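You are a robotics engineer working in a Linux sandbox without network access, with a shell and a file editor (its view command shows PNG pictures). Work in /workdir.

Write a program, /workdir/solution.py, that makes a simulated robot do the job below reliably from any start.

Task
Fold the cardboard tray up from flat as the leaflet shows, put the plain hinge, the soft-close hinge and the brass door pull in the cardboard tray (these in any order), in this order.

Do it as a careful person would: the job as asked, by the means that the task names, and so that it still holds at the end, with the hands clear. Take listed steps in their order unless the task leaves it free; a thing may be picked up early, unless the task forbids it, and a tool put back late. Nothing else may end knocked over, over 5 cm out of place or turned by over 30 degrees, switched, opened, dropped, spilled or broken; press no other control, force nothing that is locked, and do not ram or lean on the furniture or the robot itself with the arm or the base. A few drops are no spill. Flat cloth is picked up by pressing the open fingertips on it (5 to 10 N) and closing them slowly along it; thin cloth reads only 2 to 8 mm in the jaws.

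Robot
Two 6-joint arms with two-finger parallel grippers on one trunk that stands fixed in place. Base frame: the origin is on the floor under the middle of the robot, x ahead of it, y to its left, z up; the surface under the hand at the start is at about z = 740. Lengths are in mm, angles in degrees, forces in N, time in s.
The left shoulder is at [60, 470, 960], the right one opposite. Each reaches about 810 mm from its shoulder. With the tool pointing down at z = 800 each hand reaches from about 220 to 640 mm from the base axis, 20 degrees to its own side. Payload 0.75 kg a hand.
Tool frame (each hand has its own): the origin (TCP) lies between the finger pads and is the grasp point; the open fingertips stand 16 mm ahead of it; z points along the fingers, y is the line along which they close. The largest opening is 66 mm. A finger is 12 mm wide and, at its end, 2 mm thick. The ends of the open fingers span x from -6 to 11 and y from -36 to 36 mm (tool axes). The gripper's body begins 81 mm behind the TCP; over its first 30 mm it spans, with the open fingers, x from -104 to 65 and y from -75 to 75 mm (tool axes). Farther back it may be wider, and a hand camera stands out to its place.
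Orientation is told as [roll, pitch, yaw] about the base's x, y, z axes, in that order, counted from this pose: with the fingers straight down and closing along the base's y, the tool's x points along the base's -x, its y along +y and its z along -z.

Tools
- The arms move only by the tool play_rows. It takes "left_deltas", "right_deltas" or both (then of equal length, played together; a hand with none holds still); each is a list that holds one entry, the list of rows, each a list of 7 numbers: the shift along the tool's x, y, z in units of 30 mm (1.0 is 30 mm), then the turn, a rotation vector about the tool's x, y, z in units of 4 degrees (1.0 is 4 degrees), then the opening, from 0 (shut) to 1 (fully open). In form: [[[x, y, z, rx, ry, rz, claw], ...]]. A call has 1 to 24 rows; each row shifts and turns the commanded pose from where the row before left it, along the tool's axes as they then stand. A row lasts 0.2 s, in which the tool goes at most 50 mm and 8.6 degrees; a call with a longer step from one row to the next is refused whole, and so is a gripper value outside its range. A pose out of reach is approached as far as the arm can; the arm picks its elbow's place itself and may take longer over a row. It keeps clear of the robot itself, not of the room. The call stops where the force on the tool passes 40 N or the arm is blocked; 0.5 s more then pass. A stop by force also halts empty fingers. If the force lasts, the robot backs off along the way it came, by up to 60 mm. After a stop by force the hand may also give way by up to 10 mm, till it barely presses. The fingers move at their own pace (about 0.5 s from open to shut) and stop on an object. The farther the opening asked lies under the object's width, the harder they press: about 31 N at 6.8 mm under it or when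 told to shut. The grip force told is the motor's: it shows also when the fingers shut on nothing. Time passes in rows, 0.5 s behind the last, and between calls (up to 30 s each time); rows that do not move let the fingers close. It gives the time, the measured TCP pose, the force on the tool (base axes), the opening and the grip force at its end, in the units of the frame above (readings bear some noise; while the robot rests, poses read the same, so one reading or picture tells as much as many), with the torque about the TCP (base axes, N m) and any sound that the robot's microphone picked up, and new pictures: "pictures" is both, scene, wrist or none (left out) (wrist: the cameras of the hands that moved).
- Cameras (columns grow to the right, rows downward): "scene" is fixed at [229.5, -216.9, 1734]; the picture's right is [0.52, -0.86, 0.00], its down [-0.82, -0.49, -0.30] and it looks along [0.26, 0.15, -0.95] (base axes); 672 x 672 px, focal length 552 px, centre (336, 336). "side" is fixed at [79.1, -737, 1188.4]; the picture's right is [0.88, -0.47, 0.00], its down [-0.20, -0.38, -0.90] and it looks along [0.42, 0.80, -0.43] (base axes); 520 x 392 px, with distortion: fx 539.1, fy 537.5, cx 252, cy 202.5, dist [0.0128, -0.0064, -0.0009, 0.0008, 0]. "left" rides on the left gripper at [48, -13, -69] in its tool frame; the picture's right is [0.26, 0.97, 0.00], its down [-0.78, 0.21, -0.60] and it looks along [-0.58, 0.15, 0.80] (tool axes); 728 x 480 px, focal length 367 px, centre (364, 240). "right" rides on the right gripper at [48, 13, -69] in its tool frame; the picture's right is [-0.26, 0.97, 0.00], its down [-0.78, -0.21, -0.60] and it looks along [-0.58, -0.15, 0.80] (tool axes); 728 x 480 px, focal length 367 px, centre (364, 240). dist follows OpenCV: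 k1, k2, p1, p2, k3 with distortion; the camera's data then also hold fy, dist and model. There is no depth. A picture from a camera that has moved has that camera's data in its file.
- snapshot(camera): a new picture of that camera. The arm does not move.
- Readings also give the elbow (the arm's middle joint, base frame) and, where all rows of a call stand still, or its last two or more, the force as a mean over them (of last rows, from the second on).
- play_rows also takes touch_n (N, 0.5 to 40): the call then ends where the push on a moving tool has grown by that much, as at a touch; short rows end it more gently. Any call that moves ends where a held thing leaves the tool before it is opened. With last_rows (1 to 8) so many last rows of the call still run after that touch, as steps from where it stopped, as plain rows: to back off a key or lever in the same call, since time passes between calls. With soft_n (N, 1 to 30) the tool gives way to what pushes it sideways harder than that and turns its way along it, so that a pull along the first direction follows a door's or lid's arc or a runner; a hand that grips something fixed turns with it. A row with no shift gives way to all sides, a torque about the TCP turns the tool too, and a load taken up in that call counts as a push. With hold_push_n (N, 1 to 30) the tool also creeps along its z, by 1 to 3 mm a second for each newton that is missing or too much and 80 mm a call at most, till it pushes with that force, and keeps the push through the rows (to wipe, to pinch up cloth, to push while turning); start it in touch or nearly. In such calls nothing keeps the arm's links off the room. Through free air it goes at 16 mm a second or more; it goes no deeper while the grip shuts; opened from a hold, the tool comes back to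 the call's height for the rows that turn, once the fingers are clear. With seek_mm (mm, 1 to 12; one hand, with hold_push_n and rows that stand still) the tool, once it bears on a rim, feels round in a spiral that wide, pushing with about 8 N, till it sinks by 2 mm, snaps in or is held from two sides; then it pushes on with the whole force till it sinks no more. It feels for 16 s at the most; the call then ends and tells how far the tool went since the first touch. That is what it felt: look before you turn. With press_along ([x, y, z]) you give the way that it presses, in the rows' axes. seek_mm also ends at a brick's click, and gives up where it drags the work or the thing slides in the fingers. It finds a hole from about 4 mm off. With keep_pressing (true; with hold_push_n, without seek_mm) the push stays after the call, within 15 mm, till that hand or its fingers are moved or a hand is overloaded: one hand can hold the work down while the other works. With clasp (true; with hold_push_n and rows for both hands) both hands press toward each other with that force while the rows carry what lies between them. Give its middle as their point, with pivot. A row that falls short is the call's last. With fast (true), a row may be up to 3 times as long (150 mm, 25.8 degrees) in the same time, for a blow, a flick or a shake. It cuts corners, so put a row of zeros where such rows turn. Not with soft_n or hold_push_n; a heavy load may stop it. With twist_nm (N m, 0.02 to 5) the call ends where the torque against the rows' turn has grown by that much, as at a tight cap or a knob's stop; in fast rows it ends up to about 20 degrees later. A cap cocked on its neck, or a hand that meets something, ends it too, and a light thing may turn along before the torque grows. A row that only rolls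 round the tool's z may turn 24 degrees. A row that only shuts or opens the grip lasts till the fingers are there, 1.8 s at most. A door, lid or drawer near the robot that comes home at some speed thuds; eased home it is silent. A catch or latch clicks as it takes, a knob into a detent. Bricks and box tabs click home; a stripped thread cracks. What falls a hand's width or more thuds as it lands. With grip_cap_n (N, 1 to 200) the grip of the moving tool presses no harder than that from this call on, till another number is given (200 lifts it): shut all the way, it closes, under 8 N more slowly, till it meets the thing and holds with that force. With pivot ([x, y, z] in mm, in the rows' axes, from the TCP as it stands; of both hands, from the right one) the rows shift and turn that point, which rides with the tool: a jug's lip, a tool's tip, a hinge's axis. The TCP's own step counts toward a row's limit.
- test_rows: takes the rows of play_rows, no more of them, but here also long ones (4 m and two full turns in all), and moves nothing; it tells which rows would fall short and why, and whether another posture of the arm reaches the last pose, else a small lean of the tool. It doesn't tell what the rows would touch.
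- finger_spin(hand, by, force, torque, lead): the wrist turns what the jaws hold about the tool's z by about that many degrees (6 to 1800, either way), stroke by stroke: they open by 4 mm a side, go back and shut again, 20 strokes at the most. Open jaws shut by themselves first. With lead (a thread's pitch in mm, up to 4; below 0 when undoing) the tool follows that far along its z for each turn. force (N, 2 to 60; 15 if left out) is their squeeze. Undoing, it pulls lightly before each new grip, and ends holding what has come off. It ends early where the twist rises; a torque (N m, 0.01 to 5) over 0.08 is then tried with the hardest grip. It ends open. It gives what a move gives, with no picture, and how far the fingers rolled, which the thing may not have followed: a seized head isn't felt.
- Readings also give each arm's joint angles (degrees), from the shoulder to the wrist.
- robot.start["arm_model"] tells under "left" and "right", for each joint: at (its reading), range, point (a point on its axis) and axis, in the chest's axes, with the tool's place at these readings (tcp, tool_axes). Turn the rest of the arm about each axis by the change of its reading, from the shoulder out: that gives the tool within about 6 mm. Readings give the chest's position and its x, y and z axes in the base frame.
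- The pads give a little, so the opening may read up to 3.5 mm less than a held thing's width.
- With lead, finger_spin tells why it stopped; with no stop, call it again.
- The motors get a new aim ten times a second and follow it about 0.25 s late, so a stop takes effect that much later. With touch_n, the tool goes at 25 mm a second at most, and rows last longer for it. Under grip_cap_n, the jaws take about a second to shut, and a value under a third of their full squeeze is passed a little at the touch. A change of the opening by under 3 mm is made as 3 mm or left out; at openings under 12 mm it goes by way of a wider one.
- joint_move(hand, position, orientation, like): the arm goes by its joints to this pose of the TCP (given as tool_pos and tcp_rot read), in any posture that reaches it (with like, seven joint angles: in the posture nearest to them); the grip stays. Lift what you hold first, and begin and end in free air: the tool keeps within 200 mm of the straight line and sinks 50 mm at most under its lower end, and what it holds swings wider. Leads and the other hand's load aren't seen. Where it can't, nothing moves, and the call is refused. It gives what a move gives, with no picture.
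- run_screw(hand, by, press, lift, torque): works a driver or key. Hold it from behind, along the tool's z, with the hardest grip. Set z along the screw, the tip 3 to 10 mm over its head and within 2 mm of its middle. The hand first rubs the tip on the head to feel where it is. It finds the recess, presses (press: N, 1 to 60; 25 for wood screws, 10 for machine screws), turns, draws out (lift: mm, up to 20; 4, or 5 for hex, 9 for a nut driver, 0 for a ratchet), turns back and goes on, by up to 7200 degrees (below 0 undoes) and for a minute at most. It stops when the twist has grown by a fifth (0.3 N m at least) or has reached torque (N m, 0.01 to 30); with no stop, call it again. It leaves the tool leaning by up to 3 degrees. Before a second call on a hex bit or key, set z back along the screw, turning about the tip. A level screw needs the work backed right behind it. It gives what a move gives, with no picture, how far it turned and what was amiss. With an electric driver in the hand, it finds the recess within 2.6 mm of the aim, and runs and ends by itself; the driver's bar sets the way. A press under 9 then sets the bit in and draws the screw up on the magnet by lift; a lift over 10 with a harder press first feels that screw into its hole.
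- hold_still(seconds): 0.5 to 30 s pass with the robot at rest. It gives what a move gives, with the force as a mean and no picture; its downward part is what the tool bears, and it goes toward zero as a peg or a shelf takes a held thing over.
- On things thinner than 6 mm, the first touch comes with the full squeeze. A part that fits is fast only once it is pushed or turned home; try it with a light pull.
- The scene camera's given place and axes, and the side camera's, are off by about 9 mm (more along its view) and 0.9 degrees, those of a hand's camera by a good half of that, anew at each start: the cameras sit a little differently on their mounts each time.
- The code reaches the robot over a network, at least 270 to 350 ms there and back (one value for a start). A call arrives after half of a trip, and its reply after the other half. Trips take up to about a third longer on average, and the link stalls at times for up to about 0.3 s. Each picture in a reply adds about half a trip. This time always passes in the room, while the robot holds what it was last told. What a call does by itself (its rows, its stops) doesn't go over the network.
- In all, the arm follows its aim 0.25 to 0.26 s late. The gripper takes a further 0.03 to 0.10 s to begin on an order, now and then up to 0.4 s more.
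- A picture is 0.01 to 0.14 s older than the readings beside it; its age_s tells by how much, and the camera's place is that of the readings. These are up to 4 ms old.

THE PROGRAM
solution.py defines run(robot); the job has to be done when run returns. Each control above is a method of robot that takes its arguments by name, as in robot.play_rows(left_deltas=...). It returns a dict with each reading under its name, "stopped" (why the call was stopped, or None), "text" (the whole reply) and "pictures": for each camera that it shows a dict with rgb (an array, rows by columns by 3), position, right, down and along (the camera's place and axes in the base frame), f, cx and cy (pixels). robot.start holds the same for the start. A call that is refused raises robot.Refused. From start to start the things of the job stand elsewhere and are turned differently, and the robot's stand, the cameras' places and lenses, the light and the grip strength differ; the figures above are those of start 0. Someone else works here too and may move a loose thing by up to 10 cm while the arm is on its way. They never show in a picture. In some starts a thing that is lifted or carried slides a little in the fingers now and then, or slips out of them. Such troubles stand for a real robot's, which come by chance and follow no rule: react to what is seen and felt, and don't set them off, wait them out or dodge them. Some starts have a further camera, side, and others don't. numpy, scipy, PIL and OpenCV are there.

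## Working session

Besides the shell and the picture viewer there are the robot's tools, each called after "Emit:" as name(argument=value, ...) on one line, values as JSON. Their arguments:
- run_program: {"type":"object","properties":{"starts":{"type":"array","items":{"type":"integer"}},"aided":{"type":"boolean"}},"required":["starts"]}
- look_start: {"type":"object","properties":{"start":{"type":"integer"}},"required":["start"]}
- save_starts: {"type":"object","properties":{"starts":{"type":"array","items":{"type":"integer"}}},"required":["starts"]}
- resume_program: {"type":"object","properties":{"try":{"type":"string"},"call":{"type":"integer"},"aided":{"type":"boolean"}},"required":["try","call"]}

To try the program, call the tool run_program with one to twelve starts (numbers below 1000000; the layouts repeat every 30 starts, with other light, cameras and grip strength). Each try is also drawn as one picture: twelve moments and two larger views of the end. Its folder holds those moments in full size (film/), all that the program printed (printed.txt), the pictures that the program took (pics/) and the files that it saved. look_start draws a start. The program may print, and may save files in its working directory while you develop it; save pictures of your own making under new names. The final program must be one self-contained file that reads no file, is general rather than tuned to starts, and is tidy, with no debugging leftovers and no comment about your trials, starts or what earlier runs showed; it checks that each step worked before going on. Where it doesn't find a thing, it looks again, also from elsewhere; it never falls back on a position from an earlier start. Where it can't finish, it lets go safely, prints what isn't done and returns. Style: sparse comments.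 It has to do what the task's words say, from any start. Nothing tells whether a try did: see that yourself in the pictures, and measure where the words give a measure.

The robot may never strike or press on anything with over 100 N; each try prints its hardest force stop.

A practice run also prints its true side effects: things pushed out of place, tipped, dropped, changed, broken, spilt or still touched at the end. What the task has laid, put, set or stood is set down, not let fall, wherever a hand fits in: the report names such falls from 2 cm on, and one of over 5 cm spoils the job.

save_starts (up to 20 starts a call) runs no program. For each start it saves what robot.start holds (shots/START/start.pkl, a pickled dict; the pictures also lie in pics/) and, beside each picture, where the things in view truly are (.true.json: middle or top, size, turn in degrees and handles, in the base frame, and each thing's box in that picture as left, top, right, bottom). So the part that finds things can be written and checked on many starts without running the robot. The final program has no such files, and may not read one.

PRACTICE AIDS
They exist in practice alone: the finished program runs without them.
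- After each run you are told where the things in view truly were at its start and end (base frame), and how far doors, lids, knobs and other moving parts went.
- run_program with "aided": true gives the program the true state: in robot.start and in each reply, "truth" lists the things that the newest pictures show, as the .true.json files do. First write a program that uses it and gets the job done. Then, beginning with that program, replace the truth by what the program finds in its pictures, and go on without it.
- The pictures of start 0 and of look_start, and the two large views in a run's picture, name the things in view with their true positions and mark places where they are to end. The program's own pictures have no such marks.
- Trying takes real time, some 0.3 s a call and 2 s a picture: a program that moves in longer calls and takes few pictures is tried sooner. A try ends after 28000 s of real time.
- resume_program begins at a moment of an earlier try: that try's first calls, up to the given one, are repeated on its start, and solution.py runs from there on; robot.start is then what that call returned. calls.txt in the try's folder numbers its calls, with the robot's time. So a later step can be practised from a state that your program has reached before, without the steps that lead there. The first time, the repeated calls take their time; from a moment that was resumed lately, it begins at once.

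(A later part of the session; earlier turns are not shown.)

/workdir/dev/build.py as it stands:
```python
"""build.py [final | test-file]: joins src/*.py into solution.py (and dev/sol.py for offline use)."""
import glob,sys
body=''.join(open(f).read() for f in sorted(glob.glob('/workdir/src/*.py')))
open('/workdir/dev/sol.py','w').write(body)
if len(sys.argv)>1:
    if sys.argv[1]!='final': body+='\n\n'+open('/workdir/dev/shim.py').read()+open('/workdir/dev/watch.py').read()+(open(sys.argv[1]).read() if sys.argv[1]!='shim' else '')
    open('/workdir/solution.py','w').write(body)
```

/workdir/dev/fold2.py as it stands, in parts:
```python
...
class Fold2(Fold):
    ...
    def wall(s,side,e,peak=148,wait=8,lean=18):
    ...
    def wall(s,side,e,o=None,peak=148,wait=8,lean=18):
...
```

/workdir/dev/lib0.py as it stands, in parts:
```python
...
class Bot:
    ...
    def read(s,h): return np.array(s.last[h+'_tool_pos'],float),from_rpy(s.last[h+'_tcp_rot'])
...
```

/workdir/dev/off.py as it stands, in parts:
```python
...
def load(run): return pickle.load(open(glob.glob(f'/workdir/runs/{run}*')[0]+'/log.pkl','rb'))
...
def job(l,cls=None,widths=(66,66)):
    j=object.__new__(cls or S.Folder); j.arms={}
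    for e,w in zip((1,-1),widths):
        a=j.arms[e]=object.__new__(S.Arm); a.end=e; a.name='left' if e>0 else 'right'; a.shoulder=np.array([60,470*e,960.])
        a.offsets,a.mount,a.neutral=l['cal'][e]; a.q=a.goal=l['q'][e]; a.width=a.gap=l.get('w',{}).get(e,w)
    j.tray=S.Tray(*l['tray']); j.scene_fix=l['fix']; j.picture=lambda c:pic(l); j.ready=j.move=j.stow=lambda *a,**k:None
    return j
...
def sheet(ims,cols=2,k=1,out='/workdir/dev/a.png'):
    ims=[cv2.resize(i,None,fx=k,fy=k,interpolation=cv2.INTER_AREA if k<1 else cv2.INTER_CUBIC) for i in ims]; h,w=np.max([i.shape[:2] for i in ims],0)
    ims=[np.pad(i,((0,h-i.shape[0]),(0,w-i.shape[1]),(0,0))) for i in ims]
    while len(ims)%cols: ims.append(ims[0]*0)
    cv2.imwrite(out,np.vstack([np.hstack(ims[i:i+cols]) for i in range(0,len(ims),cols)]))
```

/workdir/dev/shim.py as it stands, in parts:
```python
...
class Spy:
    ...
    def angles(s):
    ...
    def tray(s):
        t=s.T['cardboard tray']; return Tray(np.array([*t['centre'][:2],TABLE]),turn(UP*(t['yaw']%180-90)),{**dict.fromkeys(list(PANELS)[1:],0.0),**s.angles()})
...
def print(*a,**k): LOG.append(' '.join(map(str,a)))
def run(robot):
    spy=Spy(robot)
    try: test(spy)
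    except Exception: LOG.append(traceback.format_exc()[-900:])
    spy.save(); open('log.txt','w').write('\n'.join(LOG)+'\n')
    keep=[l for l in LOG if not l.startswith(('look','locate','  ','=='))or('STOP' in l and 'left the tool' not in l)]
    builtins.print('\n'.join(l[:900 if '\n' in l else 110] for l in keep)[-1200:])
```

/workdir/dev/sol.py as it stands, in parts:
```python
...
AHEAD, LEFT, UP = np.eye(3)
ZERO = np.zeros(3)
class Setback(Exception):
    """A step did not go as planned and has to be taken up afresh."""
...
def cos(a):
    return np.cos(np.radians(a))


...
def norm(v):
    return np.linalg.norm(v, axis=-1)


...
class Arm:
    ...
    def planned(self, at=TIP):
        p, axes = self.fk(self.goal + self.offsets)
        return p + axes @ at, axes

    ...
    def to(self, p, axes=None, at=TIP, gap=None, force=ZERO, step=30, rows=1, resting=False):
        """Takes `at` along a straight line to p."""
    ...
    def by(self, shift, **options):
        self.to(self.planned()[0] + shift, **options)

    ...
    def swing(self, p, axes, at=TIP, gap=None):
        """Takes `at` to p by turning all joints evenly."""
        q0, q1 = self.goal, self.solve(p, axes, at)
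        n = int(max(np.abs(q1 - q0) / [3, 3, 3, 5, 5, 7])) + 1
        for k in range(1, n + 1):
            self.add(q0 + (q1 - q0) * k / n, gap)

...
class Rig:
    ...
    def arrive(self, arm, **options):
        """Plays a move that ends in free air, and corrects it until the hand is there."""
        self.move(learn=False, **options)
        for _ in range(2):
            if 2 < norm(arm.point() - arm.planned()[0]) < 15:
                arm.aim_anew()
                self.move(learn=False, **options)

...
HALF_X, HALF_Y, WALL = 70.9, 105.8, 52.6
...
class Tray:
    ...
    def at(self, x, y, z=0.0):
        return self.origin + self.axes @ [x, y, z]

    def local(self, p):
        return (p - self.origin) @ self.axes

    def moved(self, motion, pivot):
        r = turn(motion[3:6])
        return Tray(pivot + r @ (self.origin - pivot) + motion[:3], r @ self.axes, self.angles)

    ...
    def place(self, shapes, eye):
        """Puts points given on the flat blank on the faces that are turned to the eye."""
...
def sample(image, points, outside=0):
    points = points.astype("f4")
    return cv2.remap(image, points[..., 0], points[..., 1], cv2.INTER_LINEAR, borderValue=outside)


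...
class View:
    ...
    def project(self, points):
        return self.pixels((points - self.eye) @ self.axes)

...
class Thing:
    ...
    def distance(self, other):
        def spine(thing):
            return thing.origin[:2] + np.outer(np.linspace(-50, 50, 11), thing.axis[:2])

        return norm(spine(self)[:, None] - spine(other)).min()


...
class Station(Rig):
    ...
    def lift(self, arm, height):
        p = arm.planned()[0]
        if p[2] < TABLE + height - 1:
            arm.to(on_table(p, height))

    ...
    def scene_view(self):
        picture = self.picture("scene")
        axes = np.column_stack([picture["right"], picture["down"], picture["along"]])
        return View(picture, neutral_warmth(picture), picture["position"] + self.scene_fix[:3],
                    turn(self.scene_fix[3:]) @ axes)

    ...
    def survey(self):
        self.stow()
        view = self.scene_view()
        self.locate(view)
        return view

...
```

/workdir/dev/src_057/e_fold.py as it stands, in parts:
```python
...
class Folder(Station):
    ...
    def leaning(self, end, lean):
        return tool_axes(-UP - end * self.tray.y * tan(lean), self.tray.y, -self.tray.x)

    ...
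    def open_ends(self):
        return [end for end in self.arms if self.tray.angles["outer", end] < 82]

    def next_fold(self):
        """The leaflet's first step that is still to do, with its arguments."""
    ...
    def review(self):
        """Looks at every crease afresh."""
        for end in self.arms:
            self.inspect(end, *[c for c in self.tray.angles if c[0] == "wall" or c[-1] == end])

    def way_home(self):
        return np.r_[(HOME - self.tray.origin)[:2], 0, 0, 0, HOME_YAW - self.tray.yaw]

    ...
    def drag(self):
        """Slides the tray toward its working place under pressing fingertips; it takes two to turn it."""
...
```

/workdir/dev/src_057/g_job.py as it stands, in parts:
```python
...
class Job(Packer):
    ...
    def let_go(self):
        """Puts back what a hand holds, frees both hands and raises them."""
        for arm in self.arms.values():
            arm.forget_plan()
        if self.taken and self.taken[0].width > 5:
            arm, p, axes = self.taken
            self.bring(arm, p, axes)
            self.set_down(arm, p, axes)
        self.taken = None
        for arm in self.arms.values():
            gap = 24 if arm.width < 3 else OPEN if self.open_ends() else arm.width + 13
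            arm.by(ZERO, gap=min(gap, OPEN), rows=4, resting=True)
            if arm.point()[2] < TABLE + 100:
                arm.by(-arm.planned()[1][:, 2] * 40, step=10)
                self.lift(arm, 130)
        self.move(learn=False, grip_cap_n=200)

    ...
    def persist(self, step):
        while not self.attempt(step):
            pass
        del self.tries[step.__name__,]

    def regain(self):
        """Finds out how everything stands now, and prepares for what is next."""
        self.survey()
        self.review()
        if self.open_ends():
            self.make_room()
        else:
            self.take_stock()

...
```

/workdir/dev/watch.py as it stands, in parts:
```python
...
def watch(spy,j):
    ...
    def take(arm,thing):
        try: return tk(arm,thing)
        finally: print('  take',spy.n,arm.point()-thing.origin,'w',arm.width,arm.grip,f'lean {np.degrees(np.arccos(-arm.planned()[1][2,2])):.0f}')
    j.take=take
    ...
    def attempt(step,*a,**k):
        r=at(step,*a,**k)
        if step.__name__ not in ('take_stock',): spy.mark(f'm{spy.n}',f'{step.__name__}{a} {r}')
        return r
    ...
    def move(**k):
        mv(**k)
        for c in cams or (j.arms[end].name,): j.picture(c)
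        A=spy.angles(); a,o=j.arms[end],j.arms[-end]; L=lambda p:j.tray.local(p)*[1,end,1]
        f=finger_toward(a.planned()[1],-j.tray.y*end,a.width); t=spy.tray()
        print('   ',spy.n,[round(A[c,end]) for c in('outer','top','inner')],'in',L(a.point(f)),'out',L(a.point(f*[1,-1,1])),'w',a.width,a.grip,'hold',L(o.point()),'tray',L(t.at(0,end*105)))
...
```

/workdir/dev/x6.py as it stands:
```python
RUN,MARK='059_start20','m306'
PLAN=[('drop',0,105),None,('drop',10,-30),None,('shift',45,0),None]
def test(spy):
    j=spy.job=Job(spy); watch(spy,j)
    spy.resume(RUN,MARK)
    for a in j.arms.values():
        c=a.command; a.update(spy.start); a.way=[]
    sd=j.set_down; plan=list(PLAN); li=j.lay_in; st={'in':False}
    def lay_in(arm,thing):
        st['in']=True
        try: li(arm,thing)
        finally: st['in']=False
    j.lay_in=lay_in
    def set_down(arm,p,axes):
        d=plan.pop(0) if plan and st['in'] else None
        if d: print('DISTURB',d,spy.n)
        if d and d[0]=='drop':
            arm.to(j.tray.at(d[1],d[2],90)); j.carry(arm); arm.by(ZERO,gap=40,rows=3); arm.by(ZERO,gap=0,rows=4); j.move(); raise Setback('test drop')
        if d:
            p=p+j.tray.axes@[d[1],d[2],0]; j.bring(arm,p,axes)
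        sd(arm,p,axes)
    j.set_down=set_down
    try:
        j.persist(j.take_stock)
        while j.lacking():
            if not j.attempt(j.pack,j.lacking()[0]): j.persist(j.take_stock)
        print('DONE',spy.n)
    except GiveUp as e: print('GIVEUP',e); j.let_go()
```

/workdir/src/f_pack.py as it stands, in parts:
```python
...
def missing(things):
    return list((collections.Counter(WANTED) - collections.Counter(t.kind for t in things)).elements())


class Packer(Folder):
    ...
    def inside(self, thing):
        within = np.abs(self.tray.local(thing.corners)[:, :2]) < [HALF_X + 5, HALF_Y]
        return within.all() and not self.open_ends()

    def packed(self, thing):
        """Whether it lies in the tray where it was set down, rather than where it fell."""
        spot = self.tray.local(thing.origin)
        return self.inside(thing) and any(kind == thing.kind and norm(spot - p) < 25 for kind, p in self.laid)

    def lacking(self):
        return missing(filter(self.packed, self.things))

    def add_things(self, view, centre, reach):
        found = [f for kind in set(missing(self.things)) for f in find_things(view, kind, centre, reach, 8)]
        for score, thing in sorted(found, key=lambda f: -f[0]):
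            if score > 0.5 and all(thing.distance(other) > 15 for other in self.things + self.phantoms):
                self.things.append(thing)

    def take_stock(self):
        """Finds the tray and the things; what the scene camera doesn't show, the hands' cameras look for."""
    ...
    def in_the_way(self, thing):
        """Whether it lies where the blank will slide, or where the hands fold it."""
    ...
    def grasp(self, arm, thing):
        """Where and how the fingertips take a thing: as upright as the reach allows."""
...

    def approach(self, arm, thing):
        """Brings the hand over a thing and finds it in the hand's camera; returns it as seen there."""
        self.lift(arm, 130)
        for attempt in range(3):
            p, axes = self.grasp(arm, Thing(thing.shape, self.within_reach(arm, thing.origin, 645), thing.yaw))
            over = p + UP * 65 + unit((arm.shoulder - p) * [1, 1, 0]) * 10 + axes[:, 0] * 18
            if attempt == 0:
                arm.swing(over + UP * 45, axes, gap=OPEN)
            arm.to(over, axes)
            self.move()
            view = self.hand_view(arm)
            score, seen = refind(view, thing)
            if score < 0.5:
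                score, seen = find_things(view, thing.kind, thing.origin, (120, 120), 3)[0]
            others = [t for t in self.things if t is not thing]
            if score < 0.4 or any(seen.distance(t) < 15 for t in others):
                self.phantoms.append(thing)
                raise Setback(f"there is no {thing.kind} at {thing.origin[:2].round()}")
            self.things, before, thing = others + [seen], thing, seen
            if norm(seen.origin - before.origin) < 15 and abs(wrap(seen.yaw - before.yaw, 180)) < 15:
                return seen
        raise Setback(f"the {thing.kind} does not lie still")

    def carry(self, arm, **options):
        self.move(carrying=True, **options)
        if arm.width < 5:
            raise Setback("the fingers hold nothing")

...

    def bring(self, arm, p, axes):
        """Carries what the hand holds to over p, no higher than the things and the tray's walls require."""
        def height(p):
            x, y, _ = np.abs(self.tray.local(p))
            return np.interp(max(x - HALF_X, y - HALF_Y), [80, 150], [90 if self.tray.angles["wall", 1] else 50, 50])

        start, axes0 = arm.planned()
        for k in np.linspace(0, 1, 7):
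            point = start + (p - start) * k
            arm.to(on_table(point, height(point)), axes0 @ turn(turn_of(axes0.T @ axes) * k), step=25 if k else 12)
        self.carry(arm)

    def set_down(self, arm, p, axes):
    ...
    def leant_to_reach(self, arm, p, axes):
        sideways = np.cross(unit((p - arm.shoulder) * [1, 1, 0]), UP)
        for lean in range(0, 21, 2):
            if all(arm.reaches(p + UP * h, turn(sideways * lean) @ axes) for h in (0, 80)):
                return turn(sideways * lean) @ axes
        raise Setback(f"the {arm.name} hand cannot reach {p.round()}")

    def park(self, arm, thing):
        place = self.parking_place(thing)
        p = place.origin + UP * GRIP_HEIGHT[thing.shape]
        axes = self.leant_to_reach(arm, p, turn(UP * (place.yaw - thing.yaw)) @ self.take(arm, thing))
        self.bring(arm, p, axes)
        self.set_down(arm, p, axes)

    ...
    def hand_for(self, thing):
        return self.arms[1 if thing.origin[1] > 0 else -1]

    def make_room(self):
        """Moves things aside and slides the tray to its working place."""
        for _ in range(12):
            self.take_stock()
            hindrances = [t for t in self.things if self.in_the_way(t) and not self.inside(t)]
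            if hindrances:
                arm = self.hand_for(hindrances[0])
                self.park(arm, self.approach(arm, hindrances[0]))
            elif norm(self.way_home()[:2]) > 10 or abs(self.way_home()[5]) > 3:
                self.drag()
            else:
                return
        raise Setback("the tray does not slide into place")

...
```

```bash
cd /workdir; grep -v "^look\|^locate" runs/060_start20/log.txt | cut -c1-170; cd dev; cat > o17.py <<'E'
from off import *
import sys
ims=[]
for l in load(sys.argv[1]):
    if l['cam']=='scene' and l['tag']=='stock':
        j=job(l,S.Job); v=j.scene_view(); c=j.tray.origin
        xs=np.arange(130,-130,-1.); ys=np.arange(170,-170,-1.)
        g=c+np.stack([*np.meshgrid(xs,ys,indexing='ij'),np.full((len(xs),len(ys)),20)],-1)
        im=np.clip(S.sample(v.rgb,v.project(g))*1.3,0,255).astype('u1')[...,::-1].copy(); cv2.putText(im,str(l['n']),(2,14),0,.5,(0,255,255)); ims.append(im)
sheet(ims,4)
E
python3 o17.py 060
```

```text
  stock 308 p(380,350,-176)e(0,0,0)z14 h(408,-422,-154)e(5,1,0)z10 h(538,-454,-160)e(8,2,0)z14
  seen 310 0.88 p(380,352,-176)e(0,2,0)z14
  take 313 [-1.9 -0.6  7.9] w 9.9 28.3 lean 0
DISTURB ('drop', 0, 105) 316
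pack: test drop
== m319 let_go() True
== m319 pack('pull',) False
  stock 321 h(408,-422,-154)e(5,1,0)z10 h(538,-454,-160)e(8,2,0)z14 h(434,136,-16)e(31,559,-42)z10 t(438,174,-14)e(4,3,0)z9t101
  seen 323 0.56 t(434,174,168)e(0,3,2)z9t101
  take 327 [0.9 1.6 1.1] w 27.4 27.9 lean 0
  STOP 328 stopped in row 11 (left hand): the held thing left the tool; the commanded pose is now the measured 
pack: stopped in row 11 (left hand): the held thing left the tool
== m329 let_go() True
== m329 pack('pull',) False
  stock 331 h(408,-422,-154)e(5,1,0)z10 h(538,-454,-160)e(8,2,0)z14 p(444,176,170)e(9,4,2)z14t180
  seen 333 0.77 p(442,174,168)e(7,2,0)z14t180
  take 338 [ 1.  -1.5 12.3] w 18.8 27.8 lean 0
  held 341 brass [ 7.7 -1.9 -2.9] tilt 179 w 18.8
  stock 349 p(402,10,-14)e(10,6,-1)z16t180 h(408,-422,-154)e(5,1,0)z10 h(538,-454,-160)e(8,2,0)z14
== m349 pack('pull',) True
  seen 351 0.78 h(410,-420,-154)e(7,3,0)z10
  take 355 [-1.7  0.8  5.2] w 16.2 27.8 lean 0
DISTURB ('drop', 10, -30) 358
pack: test drop
== m361 let_go() True
== m361 pack('hinge',) False
  stock 364 h(400,-36,158)e(4,4,-1)z12 p(404,10,-14)e(12,6,-1)z16t180 h(538,-454,-158)e(8,2,2)z14
  seen 367 0.84 h(400,-38,158)e(4,2,-1)z12
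  take 372 [-1.5 -2.8  5.2] w 16.2 28.1 lean nan
  held 375 plain [ 2.4 -3.1 -6.7] tilt 0 w 16.2
  stock 382 h(392,-44,166)e(5,4,-1)z12 p(402,10,-14)e(10,6,-1)z16t180 h(538,-454,-160)e(8,2,0)z14
== m382 pack('hinge',) True
  seen 384 0.77 h(538,-452,-160)e(8,4,0)z14
  take 389 [-0.3  1.1  9.6] w 18.2 28.2 lean nan
DISTURB ('shift', 45, 0) 392
pack: the right hand cannot reach [449.  43. 830.]
  held 394 soft- [ 8.8 -2.2  7.1] tilt 7 w 18.2
== m399 let_go() True
== m399 pack('hinge',) False
  stock 401 h(392,-44,166)e(5,4,-1)z12 p(402,10,-14)e(10,6,-1)z16t180 h(540,-456,-162)e(7,1,-1)z14
  seen 403 0.76 h(540,-452,-160)e(7,5,1)z14
  take 406 [0.7 1.1 7. ] w 16.8 28.1 lean 0
  held 409 soft- [ 3.7 -3.  -8.1] tilt 12 w 16.8
  stock 416 h(392,-44,166)e(5,4,-1)z12 h(410,54,166)e(4,4,-1)z16 p(402,10,-14)e(10,6,-1)z16t180
== m416 pack('hinge',) True
DONE 416
```

View /workdir/dev/a.png

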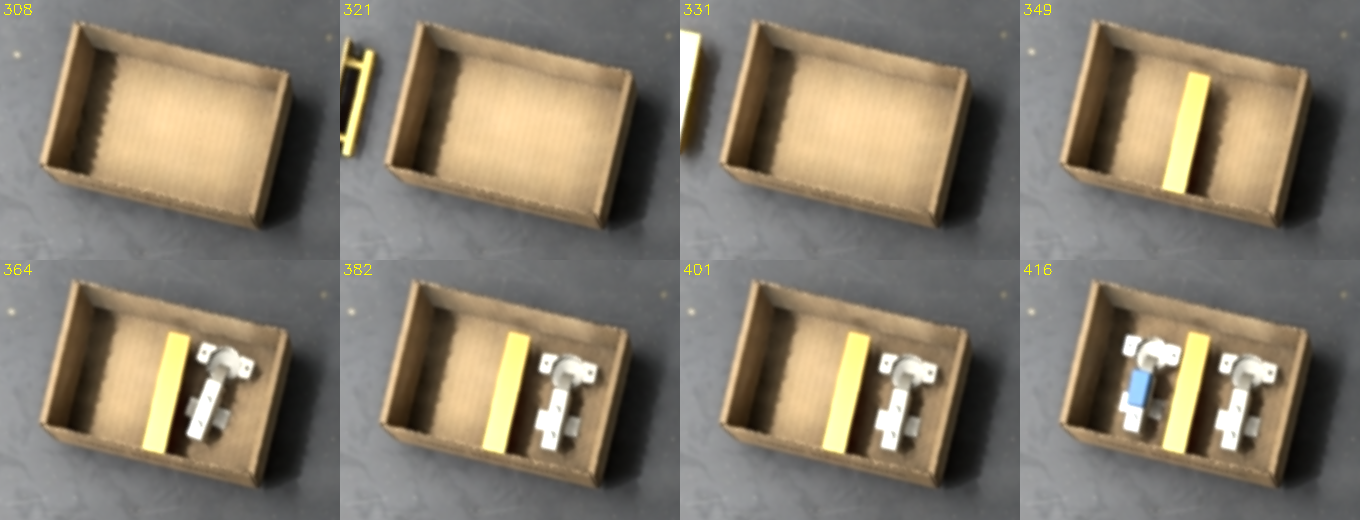

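```bash
cd /workdir; python3 - <<'E'
def sub(f,a,b):
    s=open(f).read(); assert s.count(a)==1,(f,a,s.count(a)); open(f,'w').write(s.replace(a,b))
sub('src/f_pack.py','''            if score > 0.5 and all(thing.distance(other) > 15 for other in self.things + self.phantoms):
''','''            new = all(thing.distance(other) > 15 for other in self.things + self.phantoms)
            if score > 0.5 and new and thing.kind in missing(self.things):
''')
sub('dev/watch.py','np.arccos(-arm.planned()[1][2,2])','np.arccos(min(1,-arm.planned()[1][2,2]))')
E
cd dev; sed -i "s/^PLAN=.*/PLAN=[('shift',-40,0),None,('drop',0,-98),None,('shift',-35,0),None]/" x6.py; python3 build.py x6.py
```

```text
(no output)
```

Emit:
resume_program(try="059_start20", call=306, aided=true)

```text
start 20: the program ran to its end; ended at 1391 s after 228 calls; force stops 0; side effects: none; picture: runs/061_start20/film.png
truly, at the start (base frame, mm): cardboard tray middle [414.0, 4.0, 741.0], turned -128.0 degrees; plain hinge middle [403.0, -423.0, 750.0], turned -154.0 degrees; cardboard tray inside top [417.0, 2.0, 742.0], turned -128.0 degrees; soft-close hinge middle [494.0, -300.0, 754.0], turned -158.0 degrees; brass door pull middle [345.0, 301.0, 754.0], turned 3.0 degrees; cardboard tray right back ear middle [405.0, -161.0, 741.0], turned to 0.0 degrees (shut 90.0, open 0.0); cardboard tray front wall middle [338.0, 65.0, 741.0], turned to 0.0 degrees (shut 90.0, open 0.0); cardboard tray right inner wall middle [297.0, -143.0, 741.0], turned to 0.0 degrees (shut 90.0, open 0.0); cardboard tray right wall top middle [314.0, -121.0, 741.0], turned to 0.0 degrees (shut 90.0, open 0.0); cardboard tray right front ear middle [255.0, -42.0, 741.0], turned to 0.0 degrees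 (shut 90.0, open 0.0); cardboard tray right outer wall middle [332.0, -99.0, 741.0], turned to 0.0 degrees (shut 90.0, open 0.0); cardboard tray left front ear middle [423.0, 170.0, 741.0], turned to 0.0 degrees (shut 90.0, open 0.0); cardboard tray left outer wall middle [496.0, 108.0, 741.0], turned to 0.0 degrees (shut 90.0, open 0.0); cardboard tray back wall middle [490.0, -56.0, 741.0], turned to 0.0 degrees (shut 90.0, open 0.0); cardboard tray left wall top middle [513.0, 130.0, 741.0], turned to 0.0 degrees (shut 90.0, open 0.0); cardboard tray left inner wall middle [530.0, 152.0, 741.0], turned to 0.0 degrees (shut 90.0, open 0.0)
truly, at the end (base frame, mm): cardboard tray middle [392.0, 286.0, 741.0], turned -85.0 degrees; plain hinge middle [399.0, -419.0, 750.0], turned -158.0 degrees; cardboard tray inside top [396.0, 286.0, 742.0], turned -85.0 degrees; soft-close hinge middle [530.0, -456.0, 754.0], turned -160.0 degrees; brass door pull middle [389.0, 286.0, 756.0], turned 5.0 degrees; cardboard tray left wall top middle [383.0, 389.0, 793.0], turned to 94.0 degrees (shut 90.0, open 0.0); cardboard tray left front ear middle [344.0, 386.0, 766.0], turned to 89.6 degrees (shut 90.0, open 0.0); cardboard tray left outer wall middle [383.0, 391.0, 767.0], turned to 89.5 degrees (shut 90.0, open 0.0); cardboard tray left inner wall middle [383.0, 386.0, 767.0], turned to 85.1 degrees (shut 90.0, open 0.0); cardboard tray left back ear middle [423.0, 392.0, 766.0], turned to 89.6 degrees (shut 90.0, open 0.0); cardboard tray front wall middle [321.0, 280.0, 767.0], turned to 89.3 degrees (shut 90.0, open 0.0); cardboard tray back wall middle [463.0, 292.0, 767.0], turned to 89.4 degrees (shut 90.0, open 0.0); cardboard tray right wall top middle [400.0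, 182.0, 793.0], turned to 86.7 degrees (shut 90.0, open 0.0); cardboard tray right outer wall middle [401.0, 180.0, 767.0], turned to 89.5 degrees (shut 90.0, open 0.0)
truly, parts that move: cardboard tray right back ear turns from 90 (shut) to 0 (open) degrees: 0 at the start, 0 to 89.6 on the way, 89.6 at the end; cardboard tray front wall turns from 90 (shut) to 0 (open) degrees: 0 at the start, 0 to 89.3 on the way, 89.3 at the end; cardboard tray right inner wall turns from 90 (shut) to 0 (open) degrees: 0 at the start, 0 to 92.4 on the way, 92.4 at the end; cardboard tray right wall top turns from 90 (shut) to 0 (open) degrees: 0 at the start, 0 to 86.8 on the way, 86.7 at the end; cardboard tray right front ear turns from 90 (shut) to 0 (open) degrees: 0 at the start, 0 to 89.6 on the way, 89.6 at the end; cardboard tray right outer wall turns from 90 (shut) to 0 (open) degrees: 0 at the start, 0 to 89.5 on the way, 89.5 at the end; cardboard tray left front ear turns from 90 (shut) to 0 (open) degrees: 0 at the start, 0 to 89.6 on the way, 89.6 at the end; cardboard tray left outer wall turns from 90 (shut) to 0 (open) degrees: 0 at the start, 0 to 89.5 on the way, 89.5 at the end
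DISTURB ('shift', -40, 0) 316
pack: the thing in the hand does not come down
pack: the right hand cannot reach [396. 237. 749.]
pack: the right hand cannot reach [396. 237. 749.]
pack: the right hand cannot reach [396. 237. 749.]
pack: the right hand cannot reach [396. 237. 749.]
pack: the right hand cannot reach [396. 237. 749.]
pack: the right hand cannot reach [396. 237. 749.]
pack: the right hand cannot reach [396. 237. 749.]
pack: the right hand cannot reach [396. 237. 749.]
pack: the right hand cannot reach [396. 237. 749.]
pack: the right hand cannot reach [396. 237. 749.]
pack: the right hand cannot reach [396. 237. 749.]
pack: the right hand cannot reach [396. 237. 749.]
GIVEUP pack does not succeed
```

```bash
cd /workdir; grep -v "^look\|^locate\|^==" runs/061_start20/log.txt | cut -c1-170 | head -70; cd dev; python3 o17.py 061
```

```text
  stock 308 p(380,350,-176)e(0,0,0)z14 h(408,-422,-154)e(5,1,0)z10 h(538,-454,-160)e(8,2,0)z14
  seen 310 0.75 p(380,350,-176)e(0,0,0)z14
  take 313 [-1.8 -0.2  8.2] w 9.9 27.8 lean 0
DISTURB ('shift', -40, 0) 316
  held 317 brass [-1.  -2.2 -7. ] tilt 1 w 9.9
pack: the thing in the hand does not come down
  held 321 brass [-0.7 -0.8 -9.7] tilt 27 w 9.6
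  stock 340 h(408,-422,-154)e(5,1,0)z10 h(538,-454,-158)e(8,2,2)z14 p(390,348,6)e(7,1,1)z16
  seen 342 0.66 p(388,348,6)e(5,1,1)z16
  take 345 [1.8 2.2 7.6] w 9.2 28.1 lean 0
  held 348 brass [ 5.  -1.2 -8.7] tilt 1 w 9.2
  stock 354 p(392,286,6)e(3,0,1)z16 h(408,-422,-154)e(5,1,0)z10 h(538,-454,-160)e(8,2,0)z14
  seen 356 0.78 h(410,-420,-154)e(7,3,0)z10
  take 360 [-2.7  2.3  4.7] w 16.2 27.6 lean 0
pack: the right hand cannot reach [396. 237. 749.]
  held 363 plain [ 6.5 -0.1 -5.2] tilt 1 w 16.2
  stock 370 p(392,286,6)e(3,0,1)z16 h(410,-420,-156)e(6,3,-1)z10 h(538,-454,-160)e(8,2,0)z14
  seen 372 0.78 h(410,-420,-156)e(6,3,-1)z10
  take 375 [-2.7  2.3  5.2] w 16.2 27.6 lean 0
pack: the right hand cannot reach [396. 237. 749.]
  held 378 plain [ 3.9 -0.5 -5.6] tilt 0 w 16.2
  stock 385 p(392,286,6)e(3,0,1)z16 h(410,-420,-156)e(5,3,1)z10 h(538,-454,-160)e(8,2,0)z14
  seen 387 0.77 h(412,-420,-156)e(7,3,1)z10
  take 390 [-0.6  1.9  2.9] w 16.2 28.2 lean 0
pack: the right hand cannot reach [396. 237. 749.]
  held 393 plain [ 6.8 -0.2 -7.6] tilt 1 w 16.2
  stock 400 p(392,286,6)e(3,0,1)z16 h(408,-422,-156)e(6,1,1)z10 h(538,-454,-160)e(8,2,0)z14
  seen 402 0.78 h(410,-420,-158)e(8,3,-1)z10
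  take 405 [-1.   1.9  6.3] w 16.2 27.6 lean 0
pack: the right hand cannot reach [396. 237. 749.]
  held 408 plain [ 7.5 -1.2 -3.6] tilt 1 w 16.2
  stock 415 p(392,286,6)e(3,0,1)z16 h(408,-418,-158)e(6,3,0)z10 h(538,-454,-160)e(8,2,0)z14
  seen 417 0.78 h(408,-418,-158)e(6,3,0)z10
  take 420 [-1.3  3.   4.1] w 16.2 28.2 lean 0
pack: the right hand cannot reach [396. 237. 749.]
  held 423 plain [ 7.  -0.6  4.5] tilt 1 w 16.2
  stock 431 p(392,286,6)e(3,0,1)z16 h(408,-418,-158)e(5,2,0)z10 h(538,-454,-160)e(8,2,0)z14
  seen 433 0.79 h(410,-416,-158)e(7,4,0)z10
  take 437 [-0.9 -0.4  8.2] w 16.2 28.1 lean 0
pack: the right hand cannot reach [396. 237. 749.]
  held 440 plain [ 6.6 -0.3 -1.9] tilt 0 w 16.2
  stock 447 p(392,286,6)e(3,0,1)z16 h(408,-416,-160)e(5,2,-1)z10 h(538,-454,-160)e(8,2,0)z14
  seen 449 0.77 h(410,-414,-158)e(7,4,1)z10
  take 452 [-0.8  0.7  5.2] w 16.2 27.9 lean 0
pack: the right hand cannot reach [396. 237. 749.]
  held 455 plain [ 8.1 -0.4 -5.1] tilt 1 w 16.2
  stock 461 p(392,286,6)e(3,0,1)z16 h(408,-416,-158)e(5,1,0)z10 h(538,-454,-160)e(8,2,0)z14
  seen 463 0.77 h(410,-414,-158)e(7,3,0)z10
  take 466 [-1.2  2.7  5.4] w 16.2 27.3 lean 0
pack: the right hand cannot reach [396. 237. 749.]
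  held 469 plain [ 7.9 -0.7 -5.5] tilt 1 w 16.2
  stock 475 p(392,286,6)e(3,0,1)z16 h(404,-416,-158)e(5,1,0)z10 h(538,-454,-160)e(8,2,0)z14
  seen 477 0.79 h(406,-414,-158)e(7,3,0)z10
  take 480 [-0.2  3.5  6. ] w 16.2 28.2 lean 0
pack: the right hand cannot reach [396. 237. 749.]
  held 483 plain [ 8.1 -1.  -4.9] tilt 1 w 16.2
  stock 489 p(392,286,6)e(3,0,1)z16 h(404,-418,-158)e(6,1,0)z10 h(538,-454,-160)e(8,2,0)z14
  seen 491 0.77 h(406,-416,-158)e(8,3,0)z10
  take 495 [-2.2  1.   6.2] w 16.2 28.5 lean 0
pack: the right hand cannot reach [396. 237. 749.]
  held 498 plain [ 6.  -0.6 -4.2] tilt 0 w 16.2
  stock 504 p(392,286,6)e(3,0,1)z16 h(406,-416,-158)e(5,3,0)z10 h(538,-454,-160)e(8,2,0)z14
  seen 506 0.78 h(408,-416,-158)e(7,3,0)z10
  take 509 [-0.3 -0.2  4.8] w 16.2 28.5 lean 0
pack: the right hand cannot reach [396. 237. 749.]
  held 512 plain [ 8.3 -0.2 -5.6] tilt 1 w 16.2
  stock 518 p(392,286,6)e(3,0,1)z16 h(406,-418,-158)e(6,1,0)z10 h(538,-454,-160)e(8,2,0)z14
  seen 520 0.77 h(406,-416,-158)e(6,3,0)z10
  take 524 [-1.1  1.7  5.9] w 16.2 27.8 lean 0
pack: the right hand cannot reach [396. 237. 749.]
```

```bash
cd /workdir; python3 - <<'E'
def sub(f,a,b):
    s=open(f).read(); assert s.count(a)==1,(f,a,s.count(a)); open(f,'w').write(s.replace(a,b))
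f='src/e_fold.py'
s=open(f).read()
s+='''
    def tug(self, end, motion):
        """Slides the finished tray through a motion by an end wall."""
        arm, tray = self.arms[end], self.tray
        axes = tray.axes.T @ self.leaning(end, 0)
        stages = [tray.moved(motion * k, tray.origin) for k in np.linspace(0, 1, 5)]
        path = [(stage.at(0, end * 103, 36), stage.axes @ axes) for stage in stages]
        arm.swing(path[0][0] + UP * 90, path[0][1], gap=36)
        arm.to(path[0][0] + UP * 35)
        self.arrive(arm)
        arm.to(path[0][0], step=12)
        arm.by(ZERO, gap=0, rows=6)
        for pose in path[1:]:
            arm.to(*pose, step=8)
        self.move(learn=False, grip_cap_n=12)
        arm.by(ZERO, gap=30, rows=4)
        self.lift(arm, 130)
        self.move(grip_cap_n=200)
'''
open(f,'w').write(s)
f='src/f_pack.py'
sub(f,'''    def approach(self, arm, thing):
        """Brings the hand over a thing and finds it in the hand's camera; returns it as seen there."""
''','''    def clear_tray_from(self, thing):
        """Slides the finished tray away from a thing that lies too near its outside for a finger to fit."""
        spot = self.tray.local(thing.origin)
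        gaps = np.abs(spot[:2]) - [HALF_X, HALF_Y]
        if not self.open_ends() and 0 < gaps.max() < 35:
            away = -self.tray.axes[:, gaps.argmax()] * np.sign(spot[gaps.argmax()])
            self.tug(-1 if spot[1] > 0 else 1, np.r_[away * 45, ZERO])
            self.survey()

    def approach(self, arm, thing):
        """Brings the hand over a thing and finds it in the hand's camera; returns it as seen there."""
        self.clear_tray_from(thing)
''')
sub(f,'''    def bring(self, arm, p, axes):
        """Carries what the hand holds to over p, no higher than the things and the tray's walls require."""
        def height(p):
            x, y, _ = np.abs(self.tray.local(p))
            return np.interp(max(x - HALF_X, y - HALF_Y), [80, 150], [90 if self.tray.angles["wall", 1] else 50, 50])
''','''    def bring(self, arm, p, axes, over_walls=88):
        """Carries what the hand holds to over p, no higher than the things and the tray's walls require."""
        def height(p):
            gap = (np.abs(self.tray.local(p)[:2]) - [HALF_X, HALF_Y]).max()
            return np.interp(gap, [80, 150], [over_walls, 50]) if self.tray.angles["wall", 1] else 50
''')
sub(f,'for lean in range(0, 21, 2):','for lean in range(0, 25, 2):')
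s=open(f).read(); i=s.index('    def make_room')
s=s[:i]+'''    def in_place(self):
        """Whether the tray stands where both hands reach it; a finished one has more leeway."""
        motion, leeway = self.way_home(), 1 if self.open_ends() else 3
        return norm(motion[:2]) < 10 * leeway and abs(motion[5]) < 3.5 * leeway

    def make_room(self):
        """Moves things aside and slides the tray to its working place."""
        for _ in range(12):
            self.take_stock()
            hindrances = [t for t in self.things if self.in_the_way(t) and not self.inside(t)]
            if self.in_place() and not (hindrances and self.open_ends()):
                return
            if hindrances:
                arm = self.hand_for(hindrances[0])
                self.park(arm, self.approach(arm, hindrances[0]))
            elif self.open_ends():
                self.drag()
            else:
                self.tug(1 if self.tray.origin[1] > 0 else -1, self.way_home())
        raise Setback("the tray does not slide into place")

    def pack(self, kind):
        """Lays one thing in the tray; one that the hand has to lean for is first moved to a better place."""
        loose = [t for t in self.things if t.kind == kind and not self.packed(t)]
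        if not loose:
            self.phantoms = []
            raise Setback(f"no camera shows the {kind}")
        arm = self.hand_for(loose[0])
        thing = self.approach(arm, loose[0])
        upright = self.grasp(arm, thing)[1][2, 2] < -cos(12)
        (self.lay_in if upright and self.in_place() else self.park)(arm, thing)
'''
open(f,'w').write(s)
f='src/g_job.py'
sub(f,'''        if self.taken and self.taken[0].width > 5:
            arm, p, axes = self.taken
            self.bring(arm, p, axes)
            self.set_down(arm, p, axes)
        self.taken = None
''','''        taken, self.taken = self.taken, None
        if taken and taken[0].width > 5:
            self.bring(*taken, over_walls=130)
            self.set_down(*taken)
''')
s=open(f).read(); i=s.index('    def regain'); k=s.index('\n\ndef run')
s=s[:i]+'''    def look_over(self):
        self.survey()
        self.review()

    def work(self):
        self.persist(self.calibrate)
        self.persist(self.make_room)
        while self.open_ends() or self.lacking():
            while self.open_ends():
                if not self.attempt(*self.next_fold()):
                    self.persist(self.look_over)
                    self.persist(self.make_room)
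            self.persist(self.make_room)
            while self.lacking():
                self.attempt(self.pack, self.lacking()[0])
                self.persist(self.make_room)
            self.persist(self.look_over)
            self.persist(self.take_stock)
'''+s[k:]
open(f,'w').write(s)
f='dev/x6.py'
sub(f,'''        j.persist(j.take_stock)
        while j.lacking():
            if not j.attempt(j.pack,j.lacking()[0]): j.persist(j.take_stock)
''','''        j.persist(j.make_room)
        while j.lacking():
            j.attempt(j.pack,j.lacking()[0]); j.persist(j.make_room)
''')
sub('dev/watch.py',"not in ('take_stock',)","not in ('take_stock','let_go') and not (step.__name__=='make_room' and not j.open_ends())")
sub('dev/shim.py',"    builtins.print(","    keep=[l for i,l in enumerate(keep) if l not in keep[max(0,i-2):i]]\n    builtins.print(")
E
cd dev; sed -i "s/^PLAN=.*/PLAN=[('shift',-40,0),('low',0,122),None,('drop',0,-98),None,('shift',-35,0),None]/" x6.py
python3 - <<'E'
s=open('x6.py').read()
s=s.replace("        if d:\n            p=p+","        if d and d[0]=='low':\n            p=j.tray.at(d[1],d[2]+45,10); j.bring(arm,p,axes); arm.to(p+UP*3); arm.to(j.tray.at(d[1],d[2],11),step=5); j.carry(arm); arm.by(ZERO,gap=20,rows=4); j.lift(arm,100); j.move(); j.taken=None; raise Setback('test low')\n        if d:\n            p=p+")
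open('x6.py','w').write(s)
E
python3 build.py x6.py
```

```text
(no output)
```

Emit:
resume_program(try="059_start20", call=306, aided=true)

```text
start 20: the program ran to its end; ended at 1154 s after 134 calls; force stops 0; side effects: none; picture: runs/062_start20/film.png
truly, at the start (base frame, mm): cardboard tray middle [414.0, 4.0, 741.0], turned -128.0 degrees; plain hinge middle [403.0, -423.0, 750.0], turned -154.0 degrees; cardboard tray inside top [417.0, 2.0, 742.0], turned -128.0 degrees; soft-close hinge middle [494.0, -300.0, 754.0], turned -158.0 degrees; brass door pull middle [345.0, 301.0, 754.0], turned 3.0 degrees; cardboard tray right back ear middle [405.0, -161.0, 741.0], turned to 0.0 degrees (shut 90.0, open 0.0); cardboard tray front wall middle [338.0, 65.0, 741.0], turned to 0.0 degrees (shut 90.0, open 0.0); cardboard tray right inner wall middle [297.0, -143.0, 741.0], turned to 0.0 degrees (shut 90.0, open 0.0); cardboard tray right wall top middle [314.0, -121.0, 741.0], turned to 0.0 degrees (shut 90.0, open 0.0); cardboard tray right front ear middle [255.0, -42.0, 741.0], turned to 0.0 degrees (shut 90.0, open 0.0); cardboard tray right outer wall middle [332.0, -99.0, 741.0], turned to 0.0 degrees (shut 90.0, open 0.0); cardboard tray left front ear middle [423.0, 170.0, 741.0], turned to 0.0 degrees (shut 90.0, open 0.0); cardboard tray left outer wall middle [496.0, 108.0, 741.0], turned to 0.0 degrees (shut 90.0, open 0.0); cardboard tray back wall middle [490.0, -56.0, 741.0], turned to 0.0 degrees (shut 90.0, open 0.0); cardboard tray left wall top middle [513.0, 130.0, 741.0], turned to 0.0 degrees (shut 90.0, open 0.0); cardboard tray left inner wall middle [530.0, 152.0, 741.0], turned to 0.0 degrees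 (shut 90.0, open 0.0)
truly, at the end (base frame, mm): cardboard tray middle [376.0, -18.0, 741.0], turned -103.0 degrees; plain hinge middle [360.0, -68.0, 752.0], turned 168.0 degrees; cardboard tray inside top [380.0, -18.0, 742.0], turned -103.0 degrees; soft-close hinge middle [388.0, 33.0, 756.0], turned 167.0 degrees; brass door pull middle [372.0, -17.0, 756.0], turned -12.0 degrees
truly, parts that move: cardboard tray right back ear turns from 90 (shut) to 0 (open) degrees: 0 at the start, 0 to 89.6 on the way, 89.6 at the end; cardboard tray front wall turns from 90 (shut) to 0 (open) degrees: 0 at the start, 0 to 89.3 on the way, 89 at the end; cardboard tray right inner wall turns from 90 (shut) to 0 (open) degrees: 0 at the start, 0 to 92.6 on the way, 92.6 at the end; cardboard tray right wall top turns from 90 (shut) to 0 (open) degrees: 0 at the start, 0 to 86.8 on the way, 86.6 at the end; cardboard tray right front ear turns from 90 (shut) to 0 (open) degrees: 0 at the start, 0 to 89.6 on the way, 89.6 at the end; cardboard tray right outer wall turns from 90 (shut) to 0 (open) degrees: 0 at the start, 0 to 89.5 on the way, 89.5 at the end; cardboard tray left front ear turns from 90 (shut) to 0 (open) degrees: 0 at the start, 0 to 89.6 on the way, 89.6 at the end; cardboard tray left outer wall turns from 90 (shut) to 0 (open) degrees: 0 at the start, 0 to 89.5 on the way, 89.5 at the end
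DISTURB ('shift', -40, 0) 316
pack: the thing in the hand does not come down
DISTURB ('low', 0, 122) 340
pack: test low
pack: the fingers came down on the pull
DISTURB ('drop', 0, -98) 378
pack: test drop
DISTURB ('shift', -35, 0) 409
pack: the thing in the hand does not come down
DONE 440
```

```bash
cd /workdir; grep -v "^look\|^locate\|^==\|  held" runs/062_start20/log.txt | cut -c1-130 | head -50; cd dev; python3 o17.py 062
```

```text
  stock 308 p(380,350,-176)e(0,0,0)z14 h(408,-422,-154)e(5,1,0)z10 h(538,-454,-160)e(8,2,0)z14
  seen 310 0.75 p(380,352,-176)e(0,2,0)z14
  take 313 [-1.5 -0.6  8.2] w 9.9 27.5 lean 0
DISTURB ('shift', -40, 0) 316
pack: the thing in the hand does not come down
  stock 330 p(382,350,-176)e(0,0,1)z14 h(408,-422,-154)e(5,1,0)z10 h(538,-454,-160)e(8,2,0)z14
  seen 332 0.79 p(382,352,-176)e(0,2,1)z14
  take 337 [-0.7  1.   7.2] w 9.6 28.0 lean 0
DISTURB ('low', 0, 122) 340
pack: test low
  stock 346 h(408,-422,-154)e(5,1,0)z10 p(412,132,170)e(1,-1,1)z14 h(538,-454,-160)e(8,2,0)z14
  seen 348 0.81 p(426,132,170)e(15,-1,1)z14
  take 350 [10.4 -6.1 44.7] w 49.5 0.0 lean 0
pack: the fingers came down on the pull
  stock 353 h(408,-422,-154)e(5,1,0)z10 h(538,-454,-158)e(8,2,2)z14 p(412,134,170)e(1,1,1)z14
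  seen 355 0.86 p(416,134,170)e(5,1,1)z14
  take 359 [1.6 0.8 9.6] w 11.6 28.4 lean 0
  stock 368 p(376,-14,168)e(4,3,0)z16 h(408,-422,-154)e(5,1,0)z10 h(538,-454,-160)e(8,2,0)z14
  seen 370 0.78 h(410,-420,-154)e(7,3,0)z10
  take 375 [-2.6  1.2  4.6] w 16.2 27.7 lean 0
DISTURB ('drop', 0, -98) 378
pack: test drop
  stock 383 h(374,-62,-180)e(6,4,0)z12t180 p(376,-14,168)e(4,3,0)z16 h(538,-454,-158)e(8,2,2)z14
  seen 386 0.80 h(376,-64,-180)e(8,2,0)z12t180
  take 391 [-1.  -1.3  3.3] w 16.2 27.6 lean 0
  stock 400 h(366,-64,166)e(6,4,-2)z12t180 p(376,-14,168)e(4,3,0)z16 h(538,-454,-158)e(8,2,2)z14
  seen 402 0.77 h(536,-452,-160)e(6,4,0)z14
  take 406 [-1.1  2.2  4.7] w 16.5 27.7 lean 0
DISTURB ('shift', -35, 0) 409
pack: the thing in the hand does not come down
  stock 422 h(366,-64,166)e(6,4,-2)z12t180 p(376,-14,168)e(4,3,0)z16 h(528,-464,-162)e(6,0,-1)z14
  seen 424 0.77 h(530,-460,-162)e(8,4,-1)z14
  take 429 [ 0.3 -2.4 10.1] w 18.2 28.3 lean 0
  stock 440 h(366,-64,166)e(6,4,-2)z12t180 p(376,-14,168)e(4,3,0)z16 h(392,38,166)e(4,5,-1)z16
DONE 440
```

```bash
cd /workdir; sed -i 's/0 < gaps.max() < 35/0 < gaps.max() < 55/; s/np.r_\[away \* 45, ZERO\]/np.r_[away * (70 - gaps.max()), ZERO]/' src/f_pack.py; cd dev;  sed -i "s/^PLAN=.*/PLAN=[('low',0,122),None,('drop',-60,0),None,('drop',0,10),None]/" x6.py; python3 build.py x6.py
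```

```text
(no output)
```

Emit:
resume_program(try="059_start20", call=306, aided=true)

```text
start 20: the program ran to its end; ended at 1766 s after 322 calls; force stops 0; side effects: plain hinge was let fall 3 cm into its place; picture: runs/063_start20/film.png
truly, at the start (base frame, mm): cardboard tray middle [414.0, 4.0, 741.0], turned -128.0 degrees; plain hinge middle [403.0, -423.0, 750.0], turned -154.0 degrees; cardboard tray inside top [417.0, 2.0, 742.0], turned -128.0 degrees; soft-close hinge middle [494.0, -300.0, 754.0], turned -158.0 degrees; brass door pull middle [345.0, 301.0, 754.0], turned 3.0 degrees; cardboard tray right back ear middle [405.0, -161.0, 741.0], turned to 0.0 degrees (shut 90.0, open 0.0); cardboard tray front wall middle [338.0, 65.0, 741.0], turned to 0.0 degrees (shut 90.0, open 0.0); cardboard tray right inner wall middle [297.0, -143.0, 741.0], turned to 0.0 degrees (shut 90.0, open 0.0); cardboard tray right wall top middle [314.0, -121.0, 741.0], turned to 0.0 degrees (shut 90.0, open 0.0); cardboard tray right front ear middle [255.0, -42.0, 741.0], turned to 0.0 degrees (shut 90.0, open 0.0); cardboard tray right outer wall middle [332.0, -99.0, 741.0], turned to 0.0 degrees (shut 90.0, open 0.0); cardboard tray left front ear middle [423.0, 170.0, 741.0], turned to 0.0 degrees (shut 90.0, open 0.0); cardboard tray left outer wall middle [496.0, 108.0, 741.0], turned to 0.0 degrees (shut 90.0, open 0.0); cardboard tray back wall middle [490.0, -56.0, 741.0], turned to 0.0 degrees (shut 90.0, open 0.0); cardboard tray left wall top middle [513.0, 130.0, 741.0], turned to 0.0 degrees (shut 90.0, open 0.0); cardboard tray left inner wall middle [530.0, 152.0, 741.0], turned to 0.0 degrees (shut 90.0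, open 0.0)
truly, at the end (base frame, mm): cardboard tray middle [403.0, -3.0, 741.0], turned -98.0 degrees; plain hinge middle [340.0, 7.0, 797.0], turned 172.0 degrees; cardboard tray inside top [407.0, -3.0, 742.0], turned -98.0 degrees; soft-close hinge middle [530.0, -456.0, 754.0], turned -160.0 degrees; brass door pull middle [403.0, -3.0, 756.0], turned -8.0 degrees
truly, parts that move: cardboard tray right back ear turns from 90 (shut) to 0 (open) degrees: 0 at the start, 0 to 89.6 on the way, 89.6 at the end; cardboard tray front wall turns from 90 (shut) to 0 (open) degrees: 0 at the start, 0 to 89.3 on the way, 89.3 at the end; cardboard tray right inner wall turns from 90 (shut) to 0 (open) degrees: 0 at the start, 0 to 95.6 on the way, 95.6 at the end; cardboard tray right wall top turns from 90 (shut) to 0 (open) degrees: 0 at the start, 0 to 86.8 on the way, 83.5 at the end; cardboard tray right front ear turns from 90 (shut) to 0 (open) degrees: 0 at the start, 0 to 89.6 on the way, 89.6 at the end; cardboard tray right outer wall turns from 90 (shut) to 0 (open) degrees: 0 at the start, 0 to 89.6 on the way, 89.5 at the end; cardboard tray left front ear turns from 90 (shut) to 0 (open) degrees: 0 at the start, 0 to 89.6 on the way, 89.6 at the end; cardboard tray left outer wall turns from 90 (shut) to 0 (open) degrees: 0 at the start, 0 to 89.5 on the way, 89.5 at the end
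DISTURB ('low', 0, 122) 316
pack: test low
DISTURB ('drop', -60, 0) 374
pack: test drop
pack: no camera shows the pull
GIVEUP pack does not succeed
```

```bash
cd /workdir; grep -v "^look\|^==\|  held" runs/063_start20/log.txt | cut -c1-130 | head -60; cd dev; python3 o17.py 063
```

```text
locate 308 s0.98 [401.8   8.2] -13.7 e[1.8 2.2]
  stock 308 p(380,350,-176)e(0,0,0)z14 h(408,-422,-154)e(5,1,0)z10 h(538,-454,-160)e(8,2,0)z14
  seen 310 0.75 p(380,352,-176)e(0,2,0)z14
  take 313 [-2.  -0.8  8.1] w 9.9 27.8 lean 0
locate 315 s0.98 [401.8   8.5] -13.6 e[1.8 2.5]
DISTURB ('low', 0, 122) 316
pack: test low
locate 322 s0.86 [397.3 -14.3] -13.0 e[2.3 1.7]
  stock 322 p(436,124,160)e(3,-1,-1)z14 h(408,-422,-154)e(5,1,0)z10 h(538,-454,-160)e(8,2,0)z14
locate 329 s0.93 [391.9 -39.7] -13.4 e[2.9 3.3]
  seen 331 0.88 p(436,126,162)e(3,1,1)z14
  take 335 [-0.6  0.8  6.6] w 9.6 27.6 lean 0
locate 343 s0.93 [391.8 -39.8] -13.4 e[2.8 3.2]
  stock 343 p(438,346,-16)e(0,0,1)z14 h(408,-422,-154)e(5,1,0)z10 h(538,-454,-158)e(8,2,2)z14
locate 350 s0.94 [404.7  -0.3] -7.5 e[1.7 2.7]
  stock 350 p(438,346,-16)e(0,0,1)z14 h(408,-422,-154)e(5,1,0)z10 h(538,-454,-158)e(8,2,2)z14
  seen 352 0.85 p(438,348,-16)e(0,2,1)z14
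  take 355 [ 0.1 -0.6 11.7] w 11.6 28.3 lean 0
locate 357 s0.95 [404.8   0.1] -7.5 e[1.8 3.1]
locate 366 s0.94 [404.7  -0.3] -7.6 e[1.7 2.7]
  stock 366 p(406,0,-8)e(3,3,0)z16 h(408,-422,-154)e(5,1,0)z10 h(538,-454,-158)e(8,2,2)z14
  seen 368 0.78 h(410,-420,-154)e(7,3,0)z10
  take 371 [0.2 0.4 6.6] w 16.2 27.2 lean 0
locate 373 s0.93 [404.7  -0.2] -7.6 e[1.7 2.8]
DISTURB ('drop', -60, 0) 374
pack: test drop
locate 380 s0.88 [404.7  -0.3] -7.6 e[1.7 2.7]
  stock 402 h(538,-454,-158)e(8,2,2)z14 h(354,20,166)e(14,13,-6)z57t20
pack: no camera shows the pull
locate 405 s0.88 [404.7  -0.4] -7.6 e[1.7 2.6]
  stock 427 h(538,-454,-158)e(8,2,2)z14 h(354,20,166)e(14,13,-6)z57t20
pack: no camera shows the pull
locate 430 s0.87 [404.7  -0.2] -7.6 e[1.7 2.8]
  stock 452 h(538,-454,-158)e(8,2,2)z14 h(354,20,166)e(14,13,-6)z57t20
pack: no camera shows the pull
locate 455 s0.87 [404.7  -0.3] -7.6 e[1.7 2.7]
  stock 477 h(538,-454,-158)e(8,2,2)z14 h(354,20,166)e(14,13,-6)z57t20
pack: no camera shows the pull
locate 480 s0.88 [404.7  -0.4] -7.6 e[1.7 2.6]
  stock 502 h(538,-454,-160)e(8,2,0)z14 h(354,20,166)e(14,13,-6)z57t20
pack: no camera shows the pull
locate 505 s0.88 [404.7  -0.4] -7.6 e[1.7 2.6]
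  stock 527 h(538,-454,-160)e(8,2,0)z14 h(354,20,166)e(14,13,-6)z57t20
pack: no camera shows the pull
locate 530 s0.88 [404.7  -0.5] -7.6 e[1.7 2.5]
  stock 552 h(538,-454,-160)e(8,2,0)z14 h(354,20,166)e(14,13,-6)z57t20
pack: no camera shows the pull
locate 555 s0.87 [404.7  -0.2] -7.6 e[1.7 2.8]
  stock 577 h(538,-454,-158)e(8,2,2)z14 h(354,20,166)e(14,13,-6)z57t20
pack: no camera shows the pull
locate 580 s0.87 [404.7  -0.2] -7.6 e[1.7 2.8]
  stock 602 h(538,-454,-158)e(8,2,2)z14 h(354,20,166)e(14,13,-6)z57t20
pack: no camera shows the pull
locate 605 s0.87 [404.7  -0.3] -7.6 e[1.7 2.7]
  stock 627 h(538,-454,-160)e(8,2,0)z14 h(354,20,166)e(14,13,-6)z57t20
GIVEUP pack does not succeed
```

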